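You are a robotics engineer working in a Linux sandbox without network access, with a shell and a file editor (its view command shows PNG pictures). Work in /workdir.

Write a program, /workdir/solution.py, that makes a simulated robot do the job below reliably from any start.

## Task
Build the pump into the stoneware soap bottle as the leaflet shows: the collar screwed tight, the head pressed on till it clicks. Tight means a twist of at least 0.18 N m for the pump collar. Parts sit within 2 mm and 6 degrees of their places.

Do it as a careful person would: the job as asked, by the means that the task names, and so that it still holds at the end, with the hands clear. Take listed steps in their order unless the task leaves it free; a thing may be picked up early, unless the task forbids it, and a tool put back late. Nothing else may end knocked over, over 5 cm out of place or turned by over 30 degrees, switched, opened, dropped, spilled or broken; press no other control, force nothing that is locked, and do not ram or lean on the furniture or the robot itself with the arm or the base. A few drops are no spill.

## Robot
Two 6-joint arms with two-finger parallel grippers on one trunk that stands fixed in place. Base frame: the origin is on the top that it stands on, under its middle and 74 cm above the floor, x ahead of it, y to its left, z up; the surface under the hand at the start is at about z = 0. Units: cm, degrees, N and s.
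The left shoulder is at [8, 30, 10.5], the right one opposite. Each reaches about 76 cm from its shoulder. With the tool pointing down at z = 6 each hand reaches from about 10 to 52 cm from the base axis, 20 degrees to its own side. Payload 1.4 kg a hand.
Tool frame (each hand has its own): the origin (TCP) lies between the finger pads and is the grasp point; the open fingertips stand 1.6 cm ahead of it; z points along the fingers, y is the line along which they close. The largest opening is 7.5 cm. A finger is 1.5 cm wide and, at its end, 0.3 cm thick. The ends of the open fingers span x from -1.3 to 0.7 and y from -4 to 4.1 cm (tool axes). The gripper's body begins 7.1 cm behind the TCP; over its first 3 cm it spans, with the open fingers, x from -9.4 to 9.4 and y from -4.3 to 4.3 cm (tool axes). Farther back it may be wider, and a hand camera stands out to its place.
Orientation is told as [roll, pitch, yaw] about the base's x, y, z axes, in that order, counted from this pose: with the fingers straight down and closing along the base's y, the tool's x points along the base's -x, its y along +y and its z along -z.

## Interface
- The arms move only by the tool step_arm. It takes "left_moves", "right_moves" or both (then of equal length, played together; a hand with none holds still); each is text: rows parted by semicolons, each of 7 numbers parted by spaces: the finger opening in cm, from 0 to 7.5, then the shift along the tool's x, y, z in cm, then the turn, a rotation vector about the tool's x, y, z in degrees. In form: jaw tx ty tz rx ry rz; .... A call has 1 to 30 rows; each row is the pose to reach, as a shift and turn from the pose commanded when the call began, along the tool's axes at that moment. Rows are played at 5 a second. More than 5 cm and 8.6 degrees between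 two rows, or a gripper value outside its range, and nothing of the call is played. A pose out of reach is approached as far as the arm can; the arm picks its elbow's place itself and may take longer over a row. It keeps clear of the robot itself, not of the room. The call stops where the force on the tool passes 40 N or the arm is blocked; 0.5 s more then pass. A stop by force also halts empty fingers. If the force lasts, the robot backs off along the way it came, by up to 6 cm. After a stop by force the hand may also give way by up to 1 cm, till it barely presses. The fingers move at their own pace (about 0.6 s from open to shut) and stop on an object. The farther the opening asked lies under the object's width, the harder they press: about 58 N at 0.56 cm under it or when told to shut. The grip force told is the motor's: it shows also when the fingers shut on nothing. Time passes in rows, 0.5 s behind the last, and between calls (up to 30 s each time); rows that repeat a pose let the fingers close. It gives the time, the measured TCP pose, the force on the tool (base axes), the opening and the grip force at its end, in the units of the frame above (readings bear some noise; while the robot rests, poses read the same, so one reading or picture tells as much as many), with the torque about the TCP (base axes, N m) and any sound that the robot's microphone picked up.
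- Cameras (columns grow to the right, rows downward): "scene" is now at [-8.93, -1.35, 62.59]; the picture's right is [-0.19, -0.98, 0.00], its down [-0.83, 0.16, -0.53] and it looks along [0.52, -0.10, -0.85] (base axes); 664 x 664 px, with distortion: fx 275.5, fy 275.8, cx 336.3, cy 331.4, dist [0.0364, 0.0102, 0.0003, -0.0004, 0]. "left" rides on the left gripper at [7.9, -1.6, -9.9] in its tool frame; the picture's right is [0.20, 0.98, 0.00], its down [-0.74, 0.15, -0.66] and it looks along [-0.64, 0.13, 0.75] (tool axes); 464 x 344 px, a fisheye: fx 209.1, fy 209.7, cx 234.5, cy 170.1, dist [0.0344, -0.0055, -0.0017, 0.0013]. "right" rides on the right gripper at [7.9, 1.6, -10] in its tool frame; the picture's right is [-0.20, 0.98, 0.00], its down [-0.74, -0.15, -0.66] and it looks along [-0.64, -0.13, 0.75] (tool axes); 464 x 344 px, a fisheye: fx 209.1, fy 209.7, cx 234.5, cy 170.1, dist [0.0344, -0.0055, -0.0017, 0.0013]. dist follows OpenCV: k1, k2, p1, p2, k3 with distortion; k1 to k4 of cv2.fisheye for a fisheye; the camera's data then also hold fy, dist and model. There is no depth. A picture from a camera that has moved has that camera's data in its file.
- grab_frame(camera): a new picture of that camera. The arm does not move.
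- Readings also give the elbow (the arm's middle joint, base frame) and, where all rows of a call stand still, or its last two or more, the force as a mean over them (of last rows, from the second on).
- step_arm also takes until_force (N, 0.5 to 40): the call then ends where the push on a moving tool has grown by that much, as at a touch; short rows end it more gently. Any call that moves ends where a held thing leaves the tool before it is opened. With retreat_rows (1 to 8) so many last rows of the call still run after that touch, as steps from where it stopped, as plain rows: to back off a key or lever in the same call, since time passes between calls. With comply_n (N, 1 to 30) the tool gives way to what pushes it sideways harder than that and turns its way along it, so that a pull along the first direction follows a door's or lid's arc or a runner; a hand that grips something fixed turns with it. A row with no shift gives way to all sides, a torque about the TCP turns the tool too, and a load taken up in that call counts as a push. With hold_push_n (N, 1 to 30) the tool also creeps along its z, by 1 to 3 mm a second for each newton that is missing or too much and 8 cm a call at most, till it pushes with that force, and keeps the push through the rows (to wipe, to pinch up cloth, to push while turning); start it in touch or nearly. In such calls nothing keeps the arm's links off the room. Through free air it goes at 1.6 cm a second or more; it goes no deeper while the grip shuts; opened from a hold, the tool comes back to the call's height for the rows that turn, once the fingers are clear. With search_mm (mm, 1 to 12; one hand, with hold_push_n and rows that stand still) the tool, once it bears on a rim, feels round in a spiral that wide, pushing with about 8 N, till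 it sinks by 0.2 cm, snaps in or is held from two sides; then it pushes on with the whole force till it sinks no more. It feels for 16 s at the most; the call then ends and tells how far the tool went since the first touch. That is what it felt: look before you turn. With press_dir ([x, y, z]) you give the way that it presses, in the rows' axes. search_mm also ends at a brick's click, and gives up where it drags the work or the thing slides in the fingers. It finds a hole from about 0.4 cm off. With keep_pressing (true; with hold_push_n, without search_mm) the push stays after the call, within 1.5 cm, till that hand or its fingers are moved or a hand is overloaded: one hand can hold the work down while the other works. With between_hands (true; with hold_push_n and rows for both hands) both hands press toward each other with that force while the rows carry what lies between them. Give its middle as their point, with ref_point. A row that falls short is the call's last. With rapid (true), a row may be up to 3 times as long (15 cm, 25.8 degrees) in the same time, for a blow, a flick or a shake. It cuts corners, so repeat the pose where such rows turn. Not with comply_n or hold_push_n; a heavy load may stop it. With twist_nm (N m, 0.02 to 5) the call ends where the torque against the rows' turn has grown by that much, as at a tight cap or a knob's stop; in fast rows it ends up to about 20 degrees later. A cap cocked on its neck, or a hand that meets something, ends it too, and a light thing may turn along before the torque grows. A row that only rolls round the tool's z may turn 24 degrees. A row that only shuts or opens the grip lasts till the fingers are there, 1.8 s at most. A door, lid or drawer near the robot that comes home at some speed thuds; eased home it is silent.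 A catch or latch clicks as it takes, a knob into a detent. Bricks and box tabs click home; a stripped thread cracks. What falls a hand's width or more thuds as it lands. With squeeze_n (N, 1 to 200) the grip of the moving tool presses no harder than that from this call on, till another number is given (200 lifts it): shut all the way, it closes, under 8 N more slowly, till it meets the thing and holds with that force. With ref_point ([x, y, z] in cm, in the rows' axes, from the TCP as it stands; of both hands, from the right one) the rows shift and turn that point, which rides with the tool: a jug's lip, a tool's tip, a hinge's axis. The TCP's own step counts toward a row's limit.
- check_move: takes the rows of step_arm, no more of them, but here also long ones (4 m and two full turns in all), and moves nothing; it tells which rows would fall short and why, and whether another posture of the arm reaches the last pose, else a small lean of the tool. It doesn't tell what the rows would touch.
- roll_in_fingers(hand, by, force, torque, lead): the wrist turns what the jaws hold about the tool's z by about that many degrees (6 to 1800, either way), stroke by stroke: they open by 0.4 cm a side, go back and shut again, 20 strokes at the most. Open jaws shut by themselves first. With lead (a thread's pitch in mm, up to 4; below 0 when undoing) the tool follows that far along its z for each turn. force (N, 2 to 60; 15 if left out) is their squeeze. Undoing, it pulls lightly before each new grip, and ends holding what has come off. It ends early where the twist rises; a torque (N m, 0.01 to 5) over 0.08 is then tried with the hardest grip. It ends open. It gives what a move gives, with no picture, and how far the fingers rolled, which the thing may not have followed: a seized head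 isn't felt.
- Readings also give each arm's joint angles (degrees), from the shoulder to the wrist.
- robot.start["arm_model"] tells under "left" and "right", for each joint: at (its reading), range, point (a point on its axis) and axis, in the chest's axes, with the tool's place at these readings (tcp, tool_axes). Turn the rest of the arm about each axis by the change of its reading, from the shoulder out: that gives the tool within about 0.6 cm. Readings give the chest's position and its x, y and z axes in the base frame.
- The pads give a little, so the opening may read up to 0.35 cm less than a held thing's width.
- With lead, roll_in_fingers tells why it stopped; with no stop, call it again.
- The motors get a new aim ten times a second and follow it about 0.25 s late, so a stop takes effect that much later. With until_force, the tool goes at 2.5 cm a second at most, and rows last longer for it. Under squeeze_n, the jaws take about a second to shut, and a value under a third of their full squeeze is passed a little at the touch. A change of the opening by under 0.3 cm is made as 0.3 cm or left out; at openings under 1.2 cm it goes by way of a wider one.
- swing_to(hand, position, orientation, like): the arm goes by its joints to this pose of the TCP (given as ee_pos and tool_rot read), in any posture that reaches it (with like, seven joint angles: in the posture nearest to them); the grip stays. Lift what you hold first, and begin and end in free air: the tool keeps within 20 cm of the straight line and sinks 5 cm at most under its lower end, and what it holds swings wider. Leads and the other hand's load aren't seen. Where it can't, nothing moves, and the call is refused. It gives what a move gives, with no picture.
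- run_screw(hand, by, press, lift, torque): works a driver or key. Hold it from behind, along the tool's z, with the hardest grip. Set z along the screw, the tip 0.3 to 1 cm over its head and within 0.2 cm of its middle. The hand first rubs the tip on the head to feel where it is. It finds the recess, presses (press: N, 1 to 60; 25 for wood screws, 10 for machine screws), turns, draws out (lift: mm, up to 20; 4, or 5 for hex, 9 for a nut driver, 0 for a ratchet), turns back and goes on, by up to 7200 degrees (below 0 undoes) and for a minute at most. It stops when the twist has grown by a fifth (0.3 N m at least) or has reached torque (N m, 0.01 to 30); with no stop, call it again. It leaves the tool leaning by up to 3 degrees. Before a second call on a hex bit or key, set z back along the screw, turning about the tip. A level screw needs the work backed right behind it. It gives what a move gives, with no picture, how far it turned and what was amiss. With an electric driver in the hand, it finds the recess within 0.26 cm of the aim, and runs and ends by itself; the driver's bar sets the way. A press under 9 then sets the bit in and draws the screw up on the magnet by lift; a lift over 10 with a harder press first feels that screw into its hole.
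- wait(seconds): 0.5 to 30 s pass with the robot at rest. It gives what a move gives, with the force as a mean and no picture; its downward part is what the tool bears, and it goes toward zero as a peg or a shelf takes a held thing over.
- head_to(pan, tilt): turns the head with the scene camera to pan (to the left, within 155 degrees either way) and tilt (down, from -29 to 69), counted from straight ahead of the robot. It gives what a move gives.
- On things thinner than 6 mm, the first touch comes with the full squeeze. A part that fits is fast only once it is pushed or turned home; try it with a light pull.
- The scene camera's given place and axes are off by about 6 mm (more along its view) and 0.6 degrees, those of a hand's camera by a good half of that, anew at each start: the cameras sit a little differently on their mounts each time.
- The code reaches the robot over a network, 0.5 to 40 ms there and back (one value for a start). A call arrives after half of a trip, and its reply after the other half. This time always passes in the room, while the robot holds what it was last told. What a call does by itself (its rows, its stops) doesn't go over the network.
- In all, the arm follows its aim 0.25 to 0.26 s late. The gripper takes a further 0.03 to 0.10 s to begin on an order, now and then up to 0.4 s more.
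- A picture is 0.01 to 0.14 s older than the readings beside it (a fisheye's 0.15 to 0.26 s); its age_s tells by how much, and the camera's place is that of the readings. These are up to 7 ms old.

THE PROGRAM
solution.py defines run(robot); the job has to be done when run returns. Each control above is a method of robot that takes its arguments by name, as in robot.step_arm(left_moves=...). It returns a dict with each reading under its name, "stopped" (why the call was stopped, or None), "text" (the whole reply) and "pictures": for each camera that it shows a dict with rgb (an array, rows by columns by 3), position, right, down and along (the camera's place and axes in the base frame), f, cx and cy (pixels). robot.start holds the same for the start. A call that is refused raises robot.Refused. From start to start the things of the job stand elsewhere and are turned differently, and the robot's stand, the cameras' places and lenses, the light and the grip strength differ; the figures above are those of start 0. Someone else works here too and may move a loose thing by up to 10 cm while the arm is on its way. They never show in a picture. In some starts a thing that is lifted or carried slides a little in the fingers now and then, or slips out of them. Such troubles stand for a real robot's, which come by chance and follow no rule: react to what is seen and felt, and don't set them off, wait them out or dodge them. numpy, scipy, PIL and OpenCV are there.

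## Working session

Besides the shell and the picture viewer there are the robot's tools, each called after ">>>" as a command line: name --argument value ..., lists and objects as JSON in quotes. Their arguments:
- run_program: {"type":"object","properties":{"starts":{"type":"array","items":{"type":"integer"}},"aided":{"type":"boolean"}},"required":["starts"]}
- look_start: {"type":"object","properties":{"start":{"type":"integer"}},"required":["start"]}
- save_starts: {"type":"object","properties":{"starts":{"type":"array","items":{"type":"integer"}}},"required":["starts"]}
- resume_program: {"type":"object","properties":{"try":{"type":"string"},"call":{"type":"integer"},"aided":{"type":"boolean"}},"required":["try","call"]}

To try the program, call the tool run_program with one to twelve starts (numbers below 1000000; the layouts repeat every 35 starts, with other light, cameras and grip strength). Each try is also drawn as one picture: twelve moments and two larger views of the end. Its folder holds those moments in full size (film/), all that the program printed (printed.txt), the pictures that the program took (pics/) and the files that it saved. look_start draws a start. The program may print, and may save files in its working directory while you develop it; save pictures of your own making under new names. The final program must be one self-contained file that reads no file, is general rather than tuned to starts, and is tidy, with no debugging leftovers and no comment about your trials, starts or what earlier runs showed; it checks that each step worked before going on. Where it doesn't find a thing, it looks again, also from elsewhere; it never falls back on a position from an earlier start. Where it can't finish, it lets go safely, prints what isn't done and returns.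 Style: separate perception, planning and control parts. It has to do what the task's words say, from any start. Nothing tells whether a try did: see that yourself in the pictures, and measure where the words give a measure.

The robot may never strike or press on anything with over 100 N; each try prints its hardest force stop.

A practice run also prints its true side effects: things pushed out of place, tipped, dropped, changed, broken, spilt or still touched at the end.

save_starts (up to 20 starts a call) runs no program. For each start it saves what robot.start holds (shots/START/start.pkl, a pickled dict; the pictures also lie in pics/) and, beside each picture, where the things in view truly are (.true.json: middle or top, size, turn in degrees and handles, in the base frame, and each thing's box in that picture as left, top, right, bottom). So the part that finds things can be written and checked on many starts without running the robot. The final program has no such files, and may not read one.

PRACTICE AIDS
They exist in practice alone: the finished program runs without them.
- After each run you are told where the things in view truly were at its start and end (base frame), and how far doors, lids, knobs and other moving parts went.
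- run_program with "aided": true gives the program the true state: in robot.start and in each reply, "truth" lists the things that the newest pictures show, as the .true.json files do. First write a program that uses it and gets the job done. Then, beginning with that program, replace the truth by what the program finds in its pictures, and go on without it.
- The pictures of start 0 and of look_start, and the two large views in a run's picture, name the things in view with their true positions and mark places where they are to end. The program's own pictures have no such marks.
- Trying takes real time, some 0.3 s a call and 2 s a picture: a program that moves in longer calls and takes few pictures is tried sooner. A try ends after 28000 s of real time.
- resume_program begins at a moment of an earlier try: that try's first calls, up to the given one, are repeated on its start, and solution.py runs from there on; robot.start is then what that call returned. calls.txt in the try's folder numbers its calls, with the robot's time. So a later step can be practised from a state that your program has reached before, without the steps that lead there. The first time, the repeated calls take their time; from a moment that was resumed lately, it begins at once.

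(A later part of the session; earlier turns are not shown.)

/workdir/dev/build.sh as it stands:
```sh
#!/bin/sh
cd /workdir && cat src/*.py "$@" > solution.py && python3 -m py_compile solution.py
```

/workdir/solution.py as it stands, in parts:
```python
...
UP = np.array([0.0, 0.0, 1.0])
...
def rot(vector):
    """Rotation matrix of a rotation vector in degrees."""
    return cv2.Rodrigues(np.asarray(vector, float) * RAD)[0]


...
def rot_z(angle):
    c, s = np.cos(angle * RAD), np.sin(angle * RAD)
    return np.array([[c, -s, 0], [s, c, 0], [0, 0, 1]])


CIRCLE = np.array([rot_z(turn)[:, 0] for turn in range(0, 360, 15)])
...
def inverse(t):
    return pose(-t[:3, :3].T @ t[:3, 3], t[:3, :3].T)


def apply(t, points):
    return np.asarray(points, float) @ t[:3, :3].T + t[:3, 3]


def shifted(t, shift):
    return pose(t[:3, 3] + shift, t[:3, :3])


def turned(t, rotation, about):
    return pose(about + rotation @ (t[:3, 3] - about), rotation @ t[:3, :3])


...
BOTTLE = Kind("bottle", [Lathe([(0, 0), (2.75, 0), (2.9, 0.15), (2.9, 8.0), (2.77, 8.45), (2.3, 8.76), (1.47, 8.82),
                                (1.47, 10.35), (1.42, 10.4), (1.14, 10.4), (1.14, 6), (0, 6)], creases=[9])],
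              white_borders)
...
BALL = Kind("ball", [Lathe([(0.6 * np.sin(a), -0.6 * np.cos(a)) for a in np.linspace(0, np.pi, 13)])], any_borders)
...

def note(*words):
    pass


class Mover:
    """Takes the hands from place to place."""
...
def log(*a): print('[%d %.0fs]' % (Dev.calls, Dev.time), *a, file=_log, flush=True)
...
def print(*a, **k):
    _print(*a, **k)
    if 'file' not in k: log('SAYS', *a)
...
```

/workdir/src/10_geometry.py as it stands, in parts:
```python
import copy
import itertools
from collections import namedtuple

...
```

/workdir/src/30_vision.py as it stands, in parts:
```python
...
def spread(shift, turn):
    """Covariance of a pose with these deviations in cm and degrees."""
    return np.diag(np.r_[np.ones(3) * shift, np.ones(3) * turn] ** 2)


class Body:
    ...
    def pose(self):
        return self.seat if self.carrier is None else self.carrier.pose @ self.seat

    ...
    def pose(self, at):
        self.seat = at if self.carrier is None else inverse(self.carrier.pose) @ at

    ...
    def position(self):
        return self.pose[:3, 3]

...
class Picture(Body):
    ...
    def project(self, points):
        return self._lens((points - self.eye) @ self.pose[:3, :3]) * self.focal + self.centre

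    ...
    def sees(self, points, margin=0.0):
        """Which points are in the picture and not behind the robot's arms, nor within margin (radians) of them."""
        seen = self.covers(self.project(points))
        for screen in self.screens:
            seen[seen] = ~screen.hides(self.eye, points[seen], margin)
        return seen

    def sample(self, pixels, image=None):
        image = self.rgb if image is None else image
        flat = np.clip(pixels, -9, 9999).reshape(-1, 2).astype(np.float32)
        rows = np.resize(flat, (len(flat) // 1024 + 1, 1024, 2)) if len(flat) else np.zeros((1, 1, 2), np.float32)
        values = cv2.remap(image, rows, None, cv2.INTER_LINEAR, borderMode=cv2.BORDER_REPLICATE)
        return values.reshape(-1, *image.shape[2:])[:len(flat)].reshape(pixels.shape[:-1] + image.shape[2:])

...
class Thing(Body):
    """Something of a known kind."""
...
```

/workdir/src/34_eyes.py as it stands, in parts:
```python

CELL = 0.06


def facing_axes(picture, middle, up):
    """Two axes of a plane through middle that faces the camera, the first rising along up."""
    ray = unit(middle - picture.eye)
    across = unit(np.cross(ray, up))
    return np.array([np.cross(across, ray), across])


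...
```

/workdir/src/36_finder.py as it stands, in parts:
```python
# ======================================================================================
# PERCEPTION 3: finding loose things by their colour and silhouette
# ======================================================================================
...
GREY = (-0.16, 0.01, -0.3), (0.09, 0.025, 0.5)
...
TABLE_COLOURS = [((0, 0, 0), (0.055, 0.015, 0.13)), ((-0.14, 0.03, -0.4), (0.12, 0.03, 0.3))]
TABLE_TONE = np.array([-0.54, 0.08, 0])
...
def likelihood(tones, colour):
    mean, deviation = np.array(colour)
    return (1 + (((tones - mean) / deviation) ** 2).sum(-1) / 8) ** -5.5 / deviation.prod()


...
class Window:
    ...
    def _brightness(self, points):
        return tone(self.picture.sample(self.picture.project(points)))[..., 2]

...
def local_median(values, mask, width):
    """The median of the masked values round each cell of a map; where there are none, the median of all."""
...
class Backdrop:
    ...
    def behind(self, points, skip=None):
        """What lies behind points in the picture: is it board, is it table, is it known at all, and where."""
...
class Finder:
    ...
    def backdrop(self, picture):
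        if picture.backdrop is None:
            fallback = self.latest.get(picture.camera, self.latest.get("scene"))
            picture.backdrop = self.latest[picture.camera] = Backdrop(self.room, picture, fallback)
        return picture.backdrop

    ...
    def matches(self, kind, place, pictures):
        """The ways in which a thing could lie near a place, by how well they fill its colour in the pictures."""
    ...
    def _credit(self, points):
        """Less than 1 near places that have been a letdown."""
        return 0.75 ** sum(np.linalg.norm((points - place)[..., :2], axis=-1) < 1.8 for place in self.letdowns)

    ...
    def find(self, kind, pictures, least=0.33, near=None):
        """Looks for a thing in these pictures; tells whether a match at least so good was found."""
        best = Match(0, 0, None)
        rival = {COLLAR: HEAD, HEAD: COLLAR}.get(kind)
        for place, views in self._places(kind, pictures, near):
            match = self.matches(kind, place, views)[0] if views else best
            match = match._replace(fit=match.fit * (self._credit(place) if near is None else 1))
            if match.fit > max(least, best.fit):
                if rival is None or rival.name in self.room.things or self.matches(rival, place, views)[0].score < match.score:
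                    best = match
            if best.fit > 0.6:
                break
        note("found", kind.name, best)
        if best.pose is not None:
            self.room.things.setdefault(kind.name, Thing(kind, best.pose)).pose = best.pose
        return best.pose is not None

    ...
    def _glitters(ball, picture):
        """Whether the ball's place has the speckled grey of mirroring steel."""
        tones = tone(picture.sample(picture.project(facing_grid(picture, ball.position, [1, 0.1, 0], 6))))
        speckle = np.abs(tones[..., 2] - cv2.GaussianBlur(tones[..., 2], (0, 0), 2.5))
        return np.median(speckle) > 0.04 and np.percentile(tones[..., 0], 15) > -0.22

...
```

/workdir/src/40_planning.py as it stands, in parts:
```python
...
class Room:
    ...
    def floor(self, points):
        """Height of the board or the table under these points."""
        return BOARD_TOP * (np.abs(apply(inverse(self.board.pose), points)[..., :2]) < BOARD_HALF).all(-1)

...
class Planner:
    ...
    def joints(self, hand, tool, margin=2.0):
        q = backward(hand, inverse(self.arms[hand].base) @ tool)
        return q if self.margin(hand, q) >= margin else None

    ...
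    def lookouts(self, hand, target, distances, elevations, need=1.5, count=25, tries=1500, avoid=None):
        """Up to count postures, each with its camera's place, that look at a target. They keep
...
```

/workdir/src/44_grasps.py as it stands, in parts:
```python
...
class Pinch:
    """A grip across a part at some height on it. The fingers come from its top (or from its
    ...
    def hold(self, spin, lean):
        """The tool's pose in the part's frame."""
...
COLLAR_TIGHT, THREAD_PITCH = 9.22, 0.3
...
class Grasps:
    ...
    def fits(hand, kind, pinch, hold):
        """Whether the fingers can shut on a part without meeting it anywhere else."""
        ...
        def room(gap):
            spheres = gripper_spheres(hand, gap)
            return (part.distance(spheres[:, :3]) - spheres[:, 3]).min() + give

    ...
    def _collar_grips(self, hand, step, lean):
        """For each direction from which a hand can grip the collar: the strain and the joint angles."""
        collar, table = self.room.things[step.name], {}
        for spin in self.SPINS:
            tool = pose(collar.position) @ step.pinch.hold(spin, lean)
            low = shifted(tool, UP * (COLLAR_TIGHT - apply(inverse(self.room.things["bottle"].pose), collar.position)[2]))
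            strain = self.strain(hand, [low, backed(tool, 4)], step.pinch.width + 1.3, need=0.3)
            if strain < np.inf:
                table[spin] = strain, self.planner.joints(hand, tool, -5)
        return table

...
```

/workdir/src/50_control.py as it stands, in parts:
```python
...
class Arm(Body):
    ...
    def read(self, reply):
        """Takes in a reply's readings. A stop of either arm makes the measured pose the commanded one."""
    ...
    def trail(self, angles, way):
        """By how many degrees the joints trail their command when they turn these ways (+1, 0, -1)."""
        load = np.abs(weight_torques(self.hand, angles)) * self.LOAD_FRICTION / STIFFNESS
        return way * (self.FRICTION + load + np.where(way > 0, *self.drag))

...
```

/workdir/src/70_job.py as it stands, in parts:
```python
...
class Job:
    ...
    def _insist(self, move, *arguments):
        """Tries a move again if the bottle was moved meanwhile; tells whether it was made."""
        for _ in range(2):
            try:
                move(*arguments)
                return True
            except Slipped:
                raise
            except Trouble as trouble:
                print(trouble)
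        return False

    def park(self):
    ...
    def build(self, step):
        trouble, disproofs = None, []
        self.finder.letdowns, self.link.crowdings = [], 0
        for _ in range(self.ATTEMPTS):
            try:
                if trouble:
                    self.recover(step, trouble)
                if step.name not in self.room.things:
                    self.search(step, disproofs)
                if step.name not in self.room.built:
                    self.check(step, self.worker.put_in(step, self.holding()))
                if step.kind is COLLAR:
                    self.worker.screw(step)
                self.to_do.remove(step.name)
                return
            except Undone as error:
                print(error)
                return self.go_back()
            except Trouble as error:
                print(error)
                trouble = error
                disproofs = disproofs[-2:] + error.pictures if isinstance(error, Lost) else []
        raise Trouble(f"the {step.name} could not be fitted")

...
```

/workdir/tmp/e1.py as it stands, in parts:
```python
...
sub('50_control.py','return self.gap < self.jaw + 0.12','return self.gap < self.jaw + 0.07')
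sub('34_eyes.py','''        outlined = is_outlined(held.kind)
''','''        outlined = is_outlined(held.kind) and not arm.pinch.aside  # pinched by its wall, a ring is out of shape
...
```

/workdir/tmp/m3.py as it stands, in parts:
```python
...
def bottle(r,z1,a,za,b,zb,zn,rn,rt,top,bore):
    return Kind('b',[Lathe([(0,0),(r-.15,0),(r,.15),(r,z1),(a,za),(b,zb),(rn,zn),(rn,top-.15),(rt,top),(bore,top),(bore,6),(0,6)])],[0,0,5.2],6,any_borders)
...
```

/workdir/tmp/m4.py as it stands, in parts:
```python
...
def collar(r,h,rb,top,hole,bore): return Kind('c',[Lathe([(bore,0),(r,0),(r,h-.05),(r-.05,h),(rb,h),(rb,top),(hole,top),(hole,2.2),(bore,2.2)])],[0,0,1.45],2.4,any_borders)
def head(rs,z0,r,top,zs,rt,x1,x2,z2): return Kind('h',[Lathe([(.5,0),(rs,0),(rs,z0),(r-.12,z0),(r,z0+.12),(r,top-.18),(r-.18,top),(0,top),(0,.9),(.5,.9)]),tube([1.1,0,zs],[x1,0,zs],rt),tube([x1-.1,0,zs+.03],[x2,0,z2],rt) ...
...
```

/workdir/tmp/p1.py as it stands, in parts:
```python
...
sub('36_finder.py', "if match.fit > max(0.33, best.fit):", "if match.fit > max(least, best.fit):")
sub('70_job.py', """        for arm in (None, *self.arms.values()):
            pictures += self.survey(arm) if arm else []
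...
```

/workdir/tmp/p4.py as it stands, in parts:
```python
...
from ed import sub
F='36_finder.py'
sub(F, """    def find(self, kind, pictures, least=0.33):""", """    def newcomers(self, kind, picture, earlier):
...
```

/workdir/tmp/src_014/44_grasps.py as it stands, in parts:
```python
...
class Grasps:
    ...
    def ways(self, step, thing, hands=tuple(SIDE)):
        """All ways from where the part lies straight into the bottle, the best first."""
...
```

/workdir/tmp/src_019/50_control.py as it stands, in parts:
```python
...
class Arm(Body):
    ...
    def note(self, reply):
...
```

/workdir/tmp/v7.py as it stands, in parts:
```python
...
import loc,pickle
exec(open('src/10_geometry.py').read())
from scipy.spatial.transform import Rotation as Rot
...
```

```bash
cd /workdir && cat src/50_control.py
```

```text
# ======================================================================================
# CONTROL: moving soft arms with sticky joints to where they are wanted
# ======================================================================================


PUSH = np.array([0, 0, -1.0, 0, 0, 0])  # a wrench of one newton downwards


class Trouble(Exception):
    """A step did not work."""


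class Slipped(Trouble):
    """A held part has left an arm's fingers."""

    def __init__(self, arm):
        super().__init__(f"the {arm.release().kind.name} has slipped out of the fingers")
        self.arm = arm


class Missed(Trouble):
    """The fingers have not got hold of a thing."""


class BottleLost(Trouble):
    """The bottle is not where it was thought to be."""


class Undone(Trouble):
    """The part that was built in last has left its place."""


class Lost(Trouble):
    """A part is not where it was thought to be, as some pictures show."""

    def __init__(self, message, pictures=()):
        super().__init__(message)
        self.pictures = list(pictures)


def excess(error):
    """How far a weighed error of the tool goes beyond its tolerances (1 is just within): across, upright, turned."""
    return np.array([np.linalg.norm(error[:2]), abs(error[2]), np.linalg.norm(error[3:])])


class Arm(Body):
    """One arm. It keeps count of the pose commanded, since the robot's rows are relative to it."""

    FRICTION = np.array([0.35, 0.3, 0.4, 0.6, 0.65, 0.62])  # degrees by which an unloaded joint trails
    LOAD_FRICTION = 0.14  # the share of a joint's torque that is lost as well
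    JERK = np.array([0.11, 0.14, 0.16, 0.14, 0.15, 0.17])  # scatter of a small step, degrees

    def __init__(self, link, hand, start):
        self.link, self.hand = link, hand
        self.calibration = Calibration(hand, self._joints_in(start))
        self.drag = np.zeros((2, 6))  # learnt: how much more each joint trails, forwards and backwards
        self.command, self.jaw = None, 7.5
        self.held, self.pinch, self.truing = None, None, np.eye(4)
        self.read(start)

    def _joints_in(self, reply):
        """The joint angles of a reply, refined by the TCP's place, which is told more finely."""
        side = SIDE[self.hand]
        q = (np.delete(reply[self.hand + "_joint angles"], 2) - [0, 0, 90, 0, 90, 0]) * [-side, 1, 1, 1, side, -side]
        points, axes, tool = chain(self.hand, q)
        rates = twists_about(axes, points, tool[:3, 3])[:3]
        miss = reply[self.hand + "_ee_pos"] - tool[:3, 3]
        return q + rates.T @ np.linalg.solve(rates @ rates.T + 0.05 * np.eye(3), miss)

    def read(self, reply):
        """Takes in a reply's readings. A stop of either arm makes the measured pose the commanded one."""
        self.reading = self._joints_in(reply)
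        self.gap = reply[self.hand + "_finger_gap"]
        self.force = np.array(reply[self.hand + "_contact_force"])
        self.moment = np.array(reply[self.hand + "_moment"])
        if self.command is None or reply.get("stopped"):
            self.command, self.counted = self.reading, False
        self.update()

    def update(self):
        self.lag = self.command - self.reading
        self.base = self.truing @ self.calibration.base
        self.angles = self.reading + self.calibration.errors(self.reading, self.lag)
        self.standing = self.figure(self.angles)
        self.tool = self.seat = self.standing.tool

    def true_to(self, tool=None):
        """Takes the tool to be where a picture has just shown it; with None, forgets that."""
        self.truing = np.eye(4) if tool is None else tool @ inverse(self.tool) @ self.truing
        self.update()

    def figure(self, q, gap=None, loaded=True):
        load = None
        if loaded and self.held is not None:
            shell = apply(self.held.seat, self.held.kind.shell)
            load = np.pad(shell, ((0, 0), (0, 1)), constant_values=0.1)
        return Figure(self.hand, self.base, q, self.gap if gap is None else gap, load)

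    def recount(self):
        """In free air: gives the arm an absolute command, so that the count is right again."""
        reading, tool = self.reading, forward(self.hand, self.reading)
        turn = Rotation.from_matrix(tool[:3, :3] @ TOOL_DOWN).as_euler("xyz", degrees=True)
        reply = self.link.call("swing_to", hand=self.hand, position=tool[:3, 3].tolist(), orientation=turn.tolist())
        if reply and not reply["stopped"]:
            self.command, self.counted = reading, True
            self.update()

    def play(self, commands, **options):
        """Plays joint commands as rows; tells whether all of them were played."""
        rows = []
        for command in commands:
            last = rows[-1] if rows else self.command
            step = difference(forward(self.hand, command), forward(self.hand, last))
            count = int(max(np.linalg.norm(step[:3]) / 3.6, np.linalg.norm(step[3:]) / 7.2)) + 1
            rows += list(np.linspace(last, command, count + 1)[1:])
        for first in range(0, len(rows), 30):
            back = inverse(forward(self.hand, self.command))
            steps = [back @ forward(self.hand, row) for row in rows[first:first + 30]]
            text = ";".join(" ".join(f"{v:.4f}" for v in (self.jaw, *t[:3, 3], *rotvec(t))) for t in steps)
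            before, lag, self.command = self.command, self.lag, rows[first:first + 30][-1]
            reply = self.link.call("step_arm", **{self.hand + "_moves": text}, **options)
            if reply is None:
                self.command = before
                self.update()
                return False
            fell_short = "out of reach" in reply["text"] and not reply["stopped"]
            if fell_short:
                self.command, self.counted = self.reading + lag, False
                self.update()
            for arm in self.link.arms.values():
                arm.check_grip(reply["stopped"] or "")
            if fell_short or reply["stopped"]:
                return False
        return True

    def check_grip(self, stop):
        if self.held and (self.gap < max(0.07, self.pinch.width - 0.7) or "left the tool" in stop):
            raise Slipped(self)

    @property
    def feels_empty(self):
        """Whether the fingers have shut as far as they were told to. Rubber may still be between them."""
        return self.gap < self.jaw + 0.07

    def hold(self, thing, pinch):
        thing.ride(self)
        self.held, self.pinch = thing, pinch

    def release(self):
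        thing, self.held = self.held, None
        thing.ride(None)
        return thing

    def trail(self, angles, way):
        """By how many degrees the joints trail their command when they turn these ways (+1, 0, -1)."""
        load = np.abs(weight_torques(self.hand, angles)) * self.LOAD_FRICTION / STIFFNESS
        return way * (self.FRICTION + load + np.where(way > 0, *self.drag))

    def _learn(self, way, start):
        """After a free move: joints that followed show their friction, those that stuck a lower bound of it."""
        excess = way * (self.lag - self.trail(self.angles, way))
        followed = way * (self.reading - start) > 0.12
        change = np.where(followed, 0.25 * np.clip(excess, -0.4, 0.4), 0.3 * np.clip(excess, 0, 0.4))
        self.drag = np.clip(self.drag + change * np.array([way > 0, way < 0]), -0.3, 0.9)

    def _command_for(self, angles, lag):
        reading = angles - self.calibration.errors(angles - self.calibration.values[12:18], lag)
        return np.clip(reading + lag, JOINT_LOW, JOINT_HIGH)

    def effort(self, angles, wrench):
        """How far the commands must lead for the tool to exert this force (N) and torque (N m)."""
        points, axes, tool = chain(self.hand, angles)
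        return twists_about(axes, points, tool[:3, 3]).T @ (wrench / np.repeat([100 * RAD, 1], 3)) / STIFFNESS

    def follow(self, path, pace=2.5, hold=1, wrench=None, **options):
        """Moves through joint angles, pace cm a row, each joint led by as much as it trails."""
        commands, last, lag, start = [], self.angles, self.lag, self.reading
        for angles in path:
            count = int(sweep(angles - last) / 1.75 / pace) + 1
            for point in np.linspace(last, angles, count + 1)[1:]:
                low, high = self.trail(point, -np.ones(6)), self.trail(point, np.ones(6))
                lag = np.clip(lag + 8 * (angles - last) / count, low, high)
                commands.append(self._command_for(point, lag + (0 if wrench is None else self.effort(point, wrench))))
            last = angles
        done = self.play(commands + commands[-1:] * hold, **options)
        if done and wrench is None:
            self._learn((np.abs(self.reading - start) > 2) * (1 * (lag == high) - (lag == low)), start)
        return done

    def press(self, wrench, rows=3):
        """Builds up a force on what the tool touches, without moving."""
        lead = self.effort(self.angles, wrench)
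        return self.play([self.command + lead * min(1, (k + 1) / rows) for k in range(rows + 1)])

    def relax(self):
        """Takes the force off."""
        return self.play([self.command - self.lag * share for share in (0.35, 0.7, 1, 1)])

    def line(self, target, pace=0.8, **options):
        """Moves the tool along a straight line."""
        start, back = self.tool, inverse(self.base)
        way = difference(target, start)
        count = int(max(np.linalg.norm(way[:3]) / 0.5, np.linalg.norm(way[3:]) / 4) / max(1, pace / 0.5)) + 1
        path = [backward(self.hand, back @ moved(start, way * k / count)) for k in range(1, count + 1)]
        return all(q is not None for q in path) and self.follow(path, pace=max(pace, 1.5), **options)

    def rates(self, point):
        """How a point of the tool moves, and the tool turns, for one degree of each joint."""
        points, axes, _ = chain(self.hand, self.angles)
        return twists_about(axes @ self.base[:3, :3].T, apply(self.base, points), point)

    def shift(self, step, run_up=0.0, free=True):
        """Turns some joints by step and lets the others rest. A stuck joint can't make a very
        small step, so it may first go back by run_up."""
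        way, start = np.sign(step), self.reading
        lag = np.where(way == 0, np.clip(self.lag, -0.3 * self.FRICTION, 0.3 * self.FRICTION), self.trail(self.angles, way))
        goal = self._command_for(self.angles + step, lag)
        short = np.abs(step) < run_up
        back = goal - short * (step + way * run_up + self.trail(self.angles, way) - self.trail(self.angles, -way))
        done = self.play([back, back, goal, goal, goal][2 * np.array_equal(back, goal):])
        if done and free:
            self._learn(way * ~short, start)
        return done

    def dip(self, depth):
        """Lowers the tool by the shoulder alone: its arc is nearly upright, and adds no scatter sideways."""
        return self.shift(np.eye(6)[1] * depth / -self.rates(self.position)[2, 1], free=depth < 0)

    def nudge(self, twist, point, gauge):
        """One small step that moves a point of the tool by twist. Every joint that breaks loose
        adds scatter, so it uses the set of joints that is expected to leave the least error."""
        rates, wanted = gauge @ self.rates(point), gauge @ twist
        scatter = self.JERK ** 2 * (rates ** 2).sum(0) + 0.02
        best = np.inf, None
        for choice in range(1, 64):
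            used = choice >> np.arange(6) & 1
            part = rates * used
            step = np.linalg.solve(part.T @ part + 0.05 * np.eye(6), part.T @ wanted)
            cost = ((part @ step - wanted) ** 2).sum() + scatter @ used + 0.05 * step @ step
            if cost < best[0]:
                best = cost, step
        return self.shift(best[1], run_up=0.3)

    def gauge(self, across, upright, turn):
        """Weighs an error of the tool against these tolerances; across is taken across the shoulder's arc."""
        arc = self.rates(self.position)[:3, 1]
        return block_diag(np.vstack([np.c_[np.eye(2), -arc[:2] / arc[2]] / across, UP / upright]), np.eye(3) / turn)

    def miss(self, target, point):
        """The twist that takes a point (in the tool's frame) to where target has it."""
        return np.r_[apply(target, point) - apply(self.tool, point), difference(target, self.tool)[3:]]

    def settle(self, target, point, gauge, tries=8):
        """Nudges the tool till it is at target as gauge counts."""
        for _ in range(tries):
            twist = self.miss(target, point)
            errors = excess(gauge @ twist)
            turn_first = np.repeat([1, 4 if errors[2] > 1 else 1], 3)[:, None]
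            if errors.max() < 1 or not self.nudge(twist, apply(self.tool, point), gauge * turn_first):
                break

    def fingers(self, opening, squeeze=None, rows=2):
        self.jaw = float(np.clip(opening, 0, 7.5))
        return self.play([self.command] * rows, **({} if squeeze is None else {"squeeze_n": squeeze}))


class Link:
    """The connection to the robot; it passes each reply's readings on to the arms."""

    def __init__(self, robot):
        self.robot = robot
        self.arms = {hand: Arm(self, hand, robot.start) for hand in SIDE}
        self.sounds = []
        self.crowdings = 0  # how often the robot has held an arm back from the other one

    def call(self, name, **arguments):
        """The reply, or None if the robot refused."""
        try:
            reply = getattr(self.robot, name)(**arguments)
        except self.robot.Refused:
            return None
        if "left_ee_pos" in reply:
            self.sounds += [sound for sound in ("snap", "click", "thud") if sound in reply["text"]]
            self.crowdings += "meet the other arm" in reply["text"]
            for arm in self.arms.values():
                arm.read(reply)
        return reply
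```

```bash
cd /workdir && cp -r src tmp/src_before_tidy && python3 - <<'EOF'
import sys; sys.path.insert(0,'tmp'); from ed import sub
sub('10_geometry.py', 'import copy\nimport itertools\n', '''"""Builds the pump into the soap bottle: gasket, barrel, ball, spring, piston, collar and head.

Perception fits known shapes to the edges in the pictures, and learns from the work board how each
arm differs from its readings. Planning chooses grips, routes and places to look from. Control moves
the arms, one hand working while the other one watches. The job checks each step before the next.
Lengths are in cm and angles in degrees.
"""

import copy
import itertools
''')
sub('70_job.py', '''        except Trouble as trouble:
            print(trouble)
        if self.worker:
''', '''        except Exception as trouble:  # whatever has gone wrong, the hands are still to be cleared
            print(trouble)
        if self.worker:
''')
sub('70_job.py', '''            except Trouble as error:
                print(error)
                trouble = error
''', '''            except (Trouble, np.linalg.LinAlgError) as error:
                print(error)
                trouble = error
''')
sub('50_control.py', '# CONTROL: moving', '# CONTROL 1: moving')
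sub('50_control.py', '''=====


PUSH =''', '''=====

PUSH =''')
sub('50_control.py', '''        excess = way * (self.lag - self.trail(self.angles, way))
        followed = way * (self.reading - start) > 0.12
        change = np.where(followed, 0.25 * np.clip(excess, -0.4, 0.4), 0.3 * np.clip(excess, 0, 0.4))
''', '''        extra = way * (self.lag - self.trail(self.angles, way))
        followed = way * (self.reading - start) > 0.12
        change = np.where(followed, 0.25 * np.clip(extra, -0.4, 0.4), 0.3 * np.clip(extra, 0, 0.4))
''')
sub('34_eyes.py', '''

CELL = 0.06
''', '''

# ======================================================================================
# PERCEPTION 3: measuring the bottle, the built parts and the part in the hand
# ======================================================================================

CELL = 0.06
''')
sub('36_finder.py', '# PERCEPTION 3:', '# PERCEPTION 4:')
EOF
cat > dev/final.sh <<'EOF'
#!/bin/sh
cd /workdir && cat src/*.py | python3 -c "
import sys,re
s=sys.stdin.read()
s=s.replace('def note(*words):\n    pass\n\n\n','')
s=re.sub(r'(?m)^ *note\(.*\)\n','',s)
assert 'note' not in s
open('solution.py','w').write(s)" && python3 -m py_compile solution.py
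EOF
sh dev/final.sh; wc -l solution.py; python3 -m pyflakes solution.py 2>&1 | head; awk 'length>120' solution.py | wc -l; awk 'length>120 {print FILENAME":"FNR": "length}' src/*.py | tr '\n' ' '
python3 - <<'EOF'
import ast,re,collections
s=open('/workdir/solution.py').read(); t=ast.parse(s)
words=collections.Counter(re.findall(r'[A-Za-z_]\w*',s))
defs=[n.name for n in ast.walk(t) if isinstance(n,(ast.FunctionDef,ast.ClassDef))]
print('unused defs',[d for d in defs if words[d]<=defs.count(d) and not d.startswith('__')])
names={n.id for n in ast.walk(t) if isinstance(n,ast.Name) and isinstance(n.ctx,ast.Store)}|{n.attr for n in ast.walk(t) if isinstance(n,ast.Attribute) and isinstance(n.ctx,ast.Store)}
loads={n.id for n in ast.walk(t) if isinstance(n,ast.Name) and isinstance(n.ctx,ast.Load)}|{n.attr for n in ast.walk(t) if isinstance(n,ast.Attribute) and isinstance(n.ctx,ast.Load)}
print('never read',names-loads)
for f in ast.walk(t):
    if isinstance(f,ast.FunctionDef):
        st={n.id for n in ast.walk(f) if isinstance(n,ast.Name) and isinstance(n.ctx,ast.Store)}|{a.arg for a in f.args.args}
        ld={n.id for n in ast.walk(f) if isinstance(n,ast.Name) and isinstance(n.ctx,ast.Load)}
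        u=st-ld-{'_','self','cls'}
        if u: print(f.name,u)
EOF
```

```text
3170 solution.py
python3.13: No module named pyflakes
31
src/30_vision.py:187: 125 src/34_eyes.py:19: 122 src/34_eyes.py:55: 124 src/36_finder.py:81: 123 src/36_finder.py:89: 124 src/36_finder.py:165: 121 src/36_finder.py:186: 122 src/36_finder.py:221: 122 src/36_finder.py:237: 134 src/36_finder.py:249: 125 src/36_finder.py:254: 128 src/36_finder.py:255: 130 src/36_finder.py:289: 127 src/36_finder.py:302: 126 src/36_finder.py:320: 127 src/36_finder.py:349: 123 src/36_finder.py:381: 124 src/36_finder.py:429: 122 src/36_finder.py:449: 121 src/36_finder.py:463: 128 src/40_planning.py:172: 123 src/44_grasps.py:51: 121 src/44_grasps.py:109: 136 src/44_grasps.py:115: 123 src/44_grasps.py:128: 123 src/44_grasps.py:236: 126 src/44_grasps.py:241: 127 src/44_grasps.py:252: 122 src/50_control.py:217: 124 src/60_work.py:43: 128 src/60_work.py:292: 124 src/60_work.py:384: 122 unused defs []
never read {'_'}
any_borders {'outer', 'inner'}
white_borders {'outer'}
```

```bash
cd /workdir && awk 'length>120 {print FILENAME":"FNR": "$0}' src/*.py | sed 's/^src\///'
```

```text
30_vision.py:187:         for count, scatter, blur, keep in ((widest, 1.3, 1.4, 40), (60, 1.2, 1.0, 12), (60, 0.5, 0.8, 4), (60, 0.2, 0.7, 1)):
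34_eyes.py:19:     return middle + CELL * np.moveaxis(np.mgrid[-half:half + 1, -half:half + 1], 0, -1) @ facing_axes(picture, middle, up)
34_eyes.py:55:             return np.clip(np.log(signs / np.median(core) + 1e-3) + 0.7, -0.4, 0.4) * known if len(core) > 30 else 0 * signs
36_finder.py:81:             core, inner, rim = (self._brightness(middles + r * spokes) for r in (0.3 * radius, 0.7 * radius, radius + 0.2))
36_finder.py:89:             scores += 3 * self.sharpness ** 2 * np.clip(4 * facing - 0.8, 0, 1) * ((shown - 0.35) * (evidence != 0)).mean(1)
36_finder.py:165:                 np.stack([local_median(self.tones[..., k] - usual[k], mask, width / self.SPACING) for k in range(3)], -1)
36_finder.py:186:         return (known * (own / against - bare * against - 0.15) / (own / against + bare + brink + 0.5)).astype(np.float32)
36_finder.py:221:         paper = np.sign(likelihood(tones, GREY) - likelihood(tones - TABLE_TONE, TABLE_COLOURS[0])) * picture.sees(points)
36_finder.py:237:         props = (points - points.mean(1, keepdims=True))[..., :2] @ ways.T - 5 * np.maximum(gaps + lift[:, None] - 0.15, 0)[..., None]
36_finder.py:249:         for scatter, keep in ((1, 36), (0.8, 24), (0.7, 16), (0.6, 12), (0.5, 9), (0.35, 7), (0.25, 5), (0.15, 5), (0.1, 5)):
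36_finder.py:254:             turns = Rotation.from_rotvec(twists, degrees=True).as_matrix() @ np.repeat([s[1] for s in seeds], noise.shape[1], 0)
36_finder.py:255:             places = np.repeat([s[2] for s in seeds], noise.shape[1], 0) + noise[..., 3:].reshape(-1, 2) * (0.5 + kind.radius / 8)
36_finder.py:289:         mean *= self._credit(points) if near is None else np.linalg.norm((points - near)[..., :2], axis=-1) < kind.radius + 0.8
36_finder.py:302:         known = self.backdrop(picture).behind(points.reshape(-1, 3), kind)[2].reshape(points.shape[:2]) & earlier.sees(points)
36_finder.py:320:                 if rival is None or rival.name in self.room.things or self.matches(rival, place, views)[0].score < match.score:
36_finder.py:349:         return fill > 0.4 or seen < 0.25 or (self._glitters(thing, picture) if thing.kind is BALL else thing.support > 0.6)
36_finder.py:381:             trial, views = Thing(thing.kind, turned(at, rot(8 * way), middle)), [copy.copy(picture) for picture in pictures]
36_finder.py:429:             return np.percentile(picture.sample(picture.project(apply(bottle, middle + radius * CIRCLE))).mean(-1), share)
36_finder.py:449:         guesses = [turned(upright, rot(way * tilt), mouth) for tilt, way in itertools.product((15, 30, 45), CIRCLE[::3])]
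36_finder.py:463:         trial = Thing(BOTTLE, pose([*bottle.position[:2], self.room.floor(bottle.position)]), spread([doubt, doubt, 0.01], 0.1))
40_planning.py:172:         spots = self.lookouts(hand, mouth + UP * tall / 4, (9 + tall / 2, 15 + tall / 2), (10, 45), 2.2, 30, 2500, figures)
44_grasps.py:51:          Pinch(0.14, 0.36, 0.45, 3, True, aside=1.24), "bottle", [(11.7, 0, 0.3), (10.76, 0, 0.08)], None, 10.76, 10.43),
44_grasps.py:109:         shifts = [(0, 0, 0)] + [(0, 0, -0.22)] * int(endwise < 0.5) + [(0.38, 0, 0), (-0.38, 0, 0)] * int(endwise > 0.85 and need < 0.1)
44_grasps.py:115:         if tool[2, 2] > -0.4 or self.planner.joints(hand, tool, 3) is None or not self.fits(hand, thing.kind, pinch, hold):
44_grasps.py:128:             strain = self.strain(hand, [shifted(tool, UP * rise * share) for share in (0, 0.4, 1)], opening, [thing], need)
44_grasps.py:236:             at = pose(apply(self.room.board.pose, random.uniform(-1, 1, 3) * [9, 15, 0]), rot_z(random.uniform(0, 360)) @ lie)
44_grasps.py:241:                 cost = self.strain(hand, [shifted(tool, lift + UP * z) for z in (0, 4)], self.arms[hand].gap + 1, [thing], 0.3)
44_grasps.py:252:             low = shifted(tool, UP * (COLLAR_TIGHT - apply(inverse(self.room.things["bottle"].pose), collar.position)[2]))
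50_control.py:217:         lag = np.where(way == 0, np.clip(self.lag, -0.3 * self.FRICTION, 0.3 * self.FRICTION), self.trail(self.angles, way))
60_work.py:43:             note("no way", arm.hand, need, self.planner.clearance(arm.hand, goal), self.planner.clearance(arm.hand, arm.angles))
60_work.py:292:         return pose(mouth + bottle.axis * (height - (mouth - bottle.position) @ bottle.axis), turn) @ inverse(arm.held.seat)
60_work.py:384:         """Whether this is the head and has begun to go on. It must not be lifted then, or the bottle would come along."""
```

```bash
cd /workdir && python3 - <<'EOF'
import sys; sys.path.insert(0,'tmp'); from ed import sub
sub('30_vision.py', '''        for count, scatter, blur, keep in ((widest, 1.3, 1.4, 40), (60, 1.2, 1.0, 12), (60, 0.5, 0.8, 4), (60, 0.2, 0.7, 1)):
''', '''        rounds = (widest, 1.3, 1.4, 40), (60, 1.2, 1.0, 12), (60, 0.5, 0.8, 4), (60, 0.2, 0.7, 1)
        for count, scatter, blur, keep in rounds:
''')
sub('34_eyes.py', '''    return middle + CELL * np.moveaxis(np.mgrid[-half:half + 1, -half:half + 1], 0, -1) @ facing_axes(picture, middle, up)
''', '''    cells = np.moveaxis(np.mgrid[-half:half + 1, -half:half + 1], 0, -1)
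    return middle + CELL * cells @ facing_axes(picture, middle, up)
''')
sub('34_eyes.py', '''            return np.clip(np.log(signs / np.median(core) + 1e-3) + 0.7, -0.4, 0.4) * known if len(core) > 30 else 0 * signs
''', '''            if len(core) <= 30:
                return 0 * signs
            return np.clip(np.log(signs / np.median(core) + 1e-3) + 0.7, -0.4, 0.4) * known
''')
F='36_finder.py'
sub(F, '''            core, inner, rim = (self._brightness(middles + r * spokes) for r in (0.3 * radius, 0.7 * radius, radius + 0.2))
''', '''            core, inner, rim = (self._brightness(middles + r * spokes)
                                for r in (0.3 * radius, 0.7 * radius, radius + 0.2))
''')
sub(F, '''            scores += 3 * self.sharpness ** 2 * np.clip(4 * facing - 0.8, 0, 1) * ((shown - 0.35) * (evidence != 0)).mean(1)
''', '''            worth = 3 * self.sharpness ** 2 * np.clip(4 * facing - 0.8, 0, 1)
            scores += worth * ((shown - 0.35) * (evidence != 0)).mean(1)
''')
sub(F, '''                np.stack([local_median(self.tones[..., k] - usual[k], mask, width / self.SPACING) for k in range(3)], -1)
''', '''                np.dstack([local_median(self.tones[..., k] - usual[k], mask, width / self.SPACING) for k in range(3)])
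''')
sub(F, '''        return (known * (own / against - bare * against - 0.15) / (own / against + bare + brink + 0.5)).astype(np.float32)
''', '''        votes = (own / against - bare * against - 0.15) / (own / against + bare + brink + 0.5)
        return (known * votes).astype(np.float32)
''')
sub(F, '''        paper = np.sign(likelihood(tones, GREY) - likelihood(tones - TABLE_TONE, TABLE_COLOURS[0])) * picture.sees(points)
''', '''        paper = np.sign(likelihood(tones, GREY) - likelihood(tones - TABLE_TONE, TABLE_COLOURS[0]))
        paper *= picture.sees(points)
''')
sub(F, '''        props = (points - points.mean(1, keepdims=True))[..., :2] @ ways.T - 5 * np.maximum(gaps + lift[:, None] - 0.15, 0)[..., None]
''', '''        aloft = np.maximum(gaps + lift[:, None] - 0.15, 0)[..., None]
        props = (points - points.mean(1, keepdims=True))[..., :2] @ ways.T - 5 * aloft
''')
sub(F, '''        for scatter, keep in ((1, 36), (0.8, 24), (0.7, 16), (0.6, 12), (0.5, 9), (0.35, 7), (0.25, 5), (0.15, 5), (0.1, 5)):
''', '''        for scatter, keep in zip((1, 0.8, 0.7, 0.6, 0.5, 0.35, 0.25, 0.15, 0.1), (36, 24, 16, 12, 9, 7, 5, 5, 5)):
''')
sub(F, '''            turns = Rotation.from_rotvec(twists, degrees=True).as_matrix() @ np.repeat([s[1] for s in seeds], noise.shape[1], 0)
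            places = np.repeat([s[2] for s in seeds], noise.shape[1], 0) + noise[..., 3:].reshape(-1, 2) * (0.5 + kind.radius / 8)
''', '''            _, turns, places = (np.repeat(column, noise.shape[1], 0) for column in zip(*seeds))
            turns = Rotation.from_rotvec(twists, degrees=True).as_matrix() @ turns
            places = places + noise[..., 3:].reshape(-1, 2) * (0.5 + kind.radius / 8)
''')
sub(F, '''        mean *= self._credit(points) if near is None else np.linalg.norm((points - near)[..., :2], axis=-1) < kind.radius + 0.8
''', '''        if near is None:
            mean *= self._credit(points)
        else:
            mean *= np.linalg.norm((points - near)[..., :2], axis=-1) < kind.radius + 0.8
''')
sub(F, '''        known = self.backdrop(picture).behind(points.reshape(-1, 3), kind)[2].reshape(points.shape[:2]) & earlier.sees(points)
''', '''        known = self.backdrop(picture).behind(points.reshape(-1, 3), kind)[2].reshape(points.shape[:2])
        known &= earlier.sees(points)
''')
sub(F, '''            if match.fit > max(least, best.fit):
                if rival is None or rival.name in self.room.things or self.matches(rival, place, views)[0].score < match.score:
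                    best = match
''', '''            if match.fit > max(least, best.fit) and (rival is None or rival.name in self.room.things
                                                     or self.matches(rival, place, views)[0].score < match.score):
                best = match
''')
sub(F, '''        return fill > 0.4 or seen < 0.25 or (self._glitters(thing, picture) if thing.kind is BALL else thing.support > 0.6)
''', '''        if fill > 0.4 or seen < 0.25:
            return True
        return self._glitters(thing, picture) if thing.kind is BALL else thing.support > 0.6
''')
sub(F, '''            trial, views = Thing(thing.kind, turned(at, rot(8 * way), middle)), [copy.copy(picture) for picture in pictures]
''', '''            trial = Thing(thing.kind, turned(at, rot(8 * way), middle))
            views = [copy.copy(picture) for picture in pictures]
''')
sub(F, '''            return np.percentile(picture.sample(picture.project(apply(bottle, middle + radius * CIRCLE))).mean(-1), share)
''', '''            pixels = picture.project(apply(bottle, middle + radius * CIRCLE))
            return np.percentile(picture.sample(pixels).mean(-1), share)
''')
sub(F, '''        guesses = [turned(upright, rot(way * tilt), mouth) for tilt, way in itertools.product((15, 30, 45), CIRCLE[::3])]
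''', '''        guesses = [turned(upright, rot(way * tilt), mouth) for tilt in (15, 30, 45) for way in CIRCLE[::3]]
''')
sub(F, '''        trial = Thing(BOTTLE, pose([*bottle.position[:2], self.room.floor(bottle.position)]), spread([doubt, doubt, 0.01], 0.1))
''', '''        standing = pose([*bottle.position[:2], self.room.floor(bottle.position)])
        trial = Thing(BOTTLE, standing, spread([doubt, doubt, 0.01], 0.1))
''')
sub('40_planning.py', '''        spots = self.lookouts(hand, mouth + UP * tall / 4, (9 + tall / 2, 15 + tall / 2), (10, 45), 2.2, 30, 2500, figures)
        spots += self.lookouts(hand, mouth + UP * tall / 4, (15, 26), (10, 60), 2.2, 31 - len(spots), 1500, figures)
''', '''        target = mouth + UP * tall / 4
        spots = self.lookouts(hand, target, (9 + tall / 2, 15 + tall / 2), (10, 45), 2.2, 30, 2500, figures)
        spots += self.lookouts(hand, target, (15, 26), (10, 60), 2.2, 31 - len(spots), 1500, figures)
''')
G='44_grasps.py'
sub(G, '''         Pinch(0.14, 0.36, 0.45, 3, True, aside=1.24), "bottle", [(11.7, 0, 0.3), (10.76, 0, 0.08)], None, 10.76, 10.43),
''', '''         Pinch(0.14, 0.36, 0.45, 3, True, aside=1.24), "bottle",
         [(11.7, 0, 0.3), (10.76, 0, 0.08)], None, 10.76, 10.43),
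''')
sub(G, '''        shifts = [(0, 0, 0)] + [(0, 0, -0.22)] * int(endwise < 0.5) + [(0.38, 0, 0), (-0.38, 0, 0)] * int(endwise > 0.85 and need < 0.1)
''', '''        shifts = [(0, 0, 0)]
        if endwise < 0.5:
            shifts += [(0, 0, -0.22)]
        elif endwise > 0.85 and need < 0.1:
            shifts += [(0.38, 0, 0), (-0.38, 0, 0)]
''')
sub(G, '''        if tool[2, 2] > -0.4 or self.planner.joints(hand, tool, 3) is None or not self.fits(hand, thing.kind, pinch, hold):
''', '''        if (tool[2, 2] > -0.4 or self.planner.joints(hand, tool, 3) is None
                or not self.fits(hand, thing.kind, pinch, hold)):
''')
sub(G, '''            strain = self.strain(hand, [shifted(tool, UP * rise * share) for share in (0, 0.4, 1)], opening, [thing], need)
''', '''            descent = [shifted(tool, UP * rise * share) for share in (0, 0.4, 1)]
            strain = self.strain(hand, descent, opening, [thing], need)
''')
sub(G, '''            at = pose(apply(self.room.board.pose, random.uniform(-1, 1, 3) * [9, 15, 0]), rot_z(random.uniform(0, 360)) @ lie)
''', '''            spot = apply(self.room.board.pose, random.uniform(-1, 1, 3) * [9, 15, 0])
            at = pose(spot, rot_z(random.uniform(0, 360)) @ lie)
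''')
sub(G, '''                cost = self.strain(hand, [shifted(tool, lift + UP * z) for z in (0, 4)], self.arms[hand].gap + 1, [thing], 0.3)
''', '''                descent = [shifted(tool, lift + UP * z) for z in (0, 4)]
                cost = self.strain(hand, descent, self.arms[hand].gap + 1, [thing], 0.3)
''')
sub(G, '''        collar, table = self.room.things[step.name], {}
        for spin in self.SPINS:
            tool = pose(collar.position) @ step.pinch.hold(spin, lean)
            low = shifted(tool, UP * (COLLAR_TIGHT - apply(inverse(self.room.things["bottle"].pose), collar.position)[2]))
''', '''        collar, table = self.room.things[step.name], {}
        height = apply(inverse(self.room.things["bottle"].pose), collar.position)[2]
        for spin in self.SPINS:
            tool = pose(collar.position) @ step.pinch.hold(spin, lean)
            low = shifted(tool, UP * (COLLAR_TIGHT - height))
''')
sub('50_control.py', '''        lag = np.where(way == 0, np.clip(self.lag, -0.3 * self.FRICTION, 0.3 * self.FRICTION), self.trail(self.angles, way))
''', '''        resting = np.clip(self.lag, -0.3 * self.FRICTION, 0.3 * self.FRICTION)
        lag = np.where(way == 0, resting, self.trail(self.angles, way))
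''')
sub('60_work.py', '''        return pose(mouth + bottle.axis * (height - (mouth - bottle.position) @ bottle.axis), turn) @ inverse(arm.held.seat)
''', '''        place = mouth + bottle.axis * (height - (mouth - bottle.position) @ bottle.axis)
        return pose(place, turn) @ inverse(arm.held.seat)
''')
sub('60_work.py', '''        """Whether this is the head and has begun to go on. It must not be lifted then, or the bottle would come along."""
''', '''        """Whether this is the head and has begun to go on. If it were lifted then, the bottle would come along."""
''')
EOF
sh dev/final.sh; awk 'length>120' solution.py | wc -l; wc solution.py; cp solution.py tmp/final_v1.py; free -g | head -2
```

```text
0
  3202  18775 161016 solution.py
               total        used        free      shared  buff/cache   available
Mem:               3           0           3           0           0           3
```

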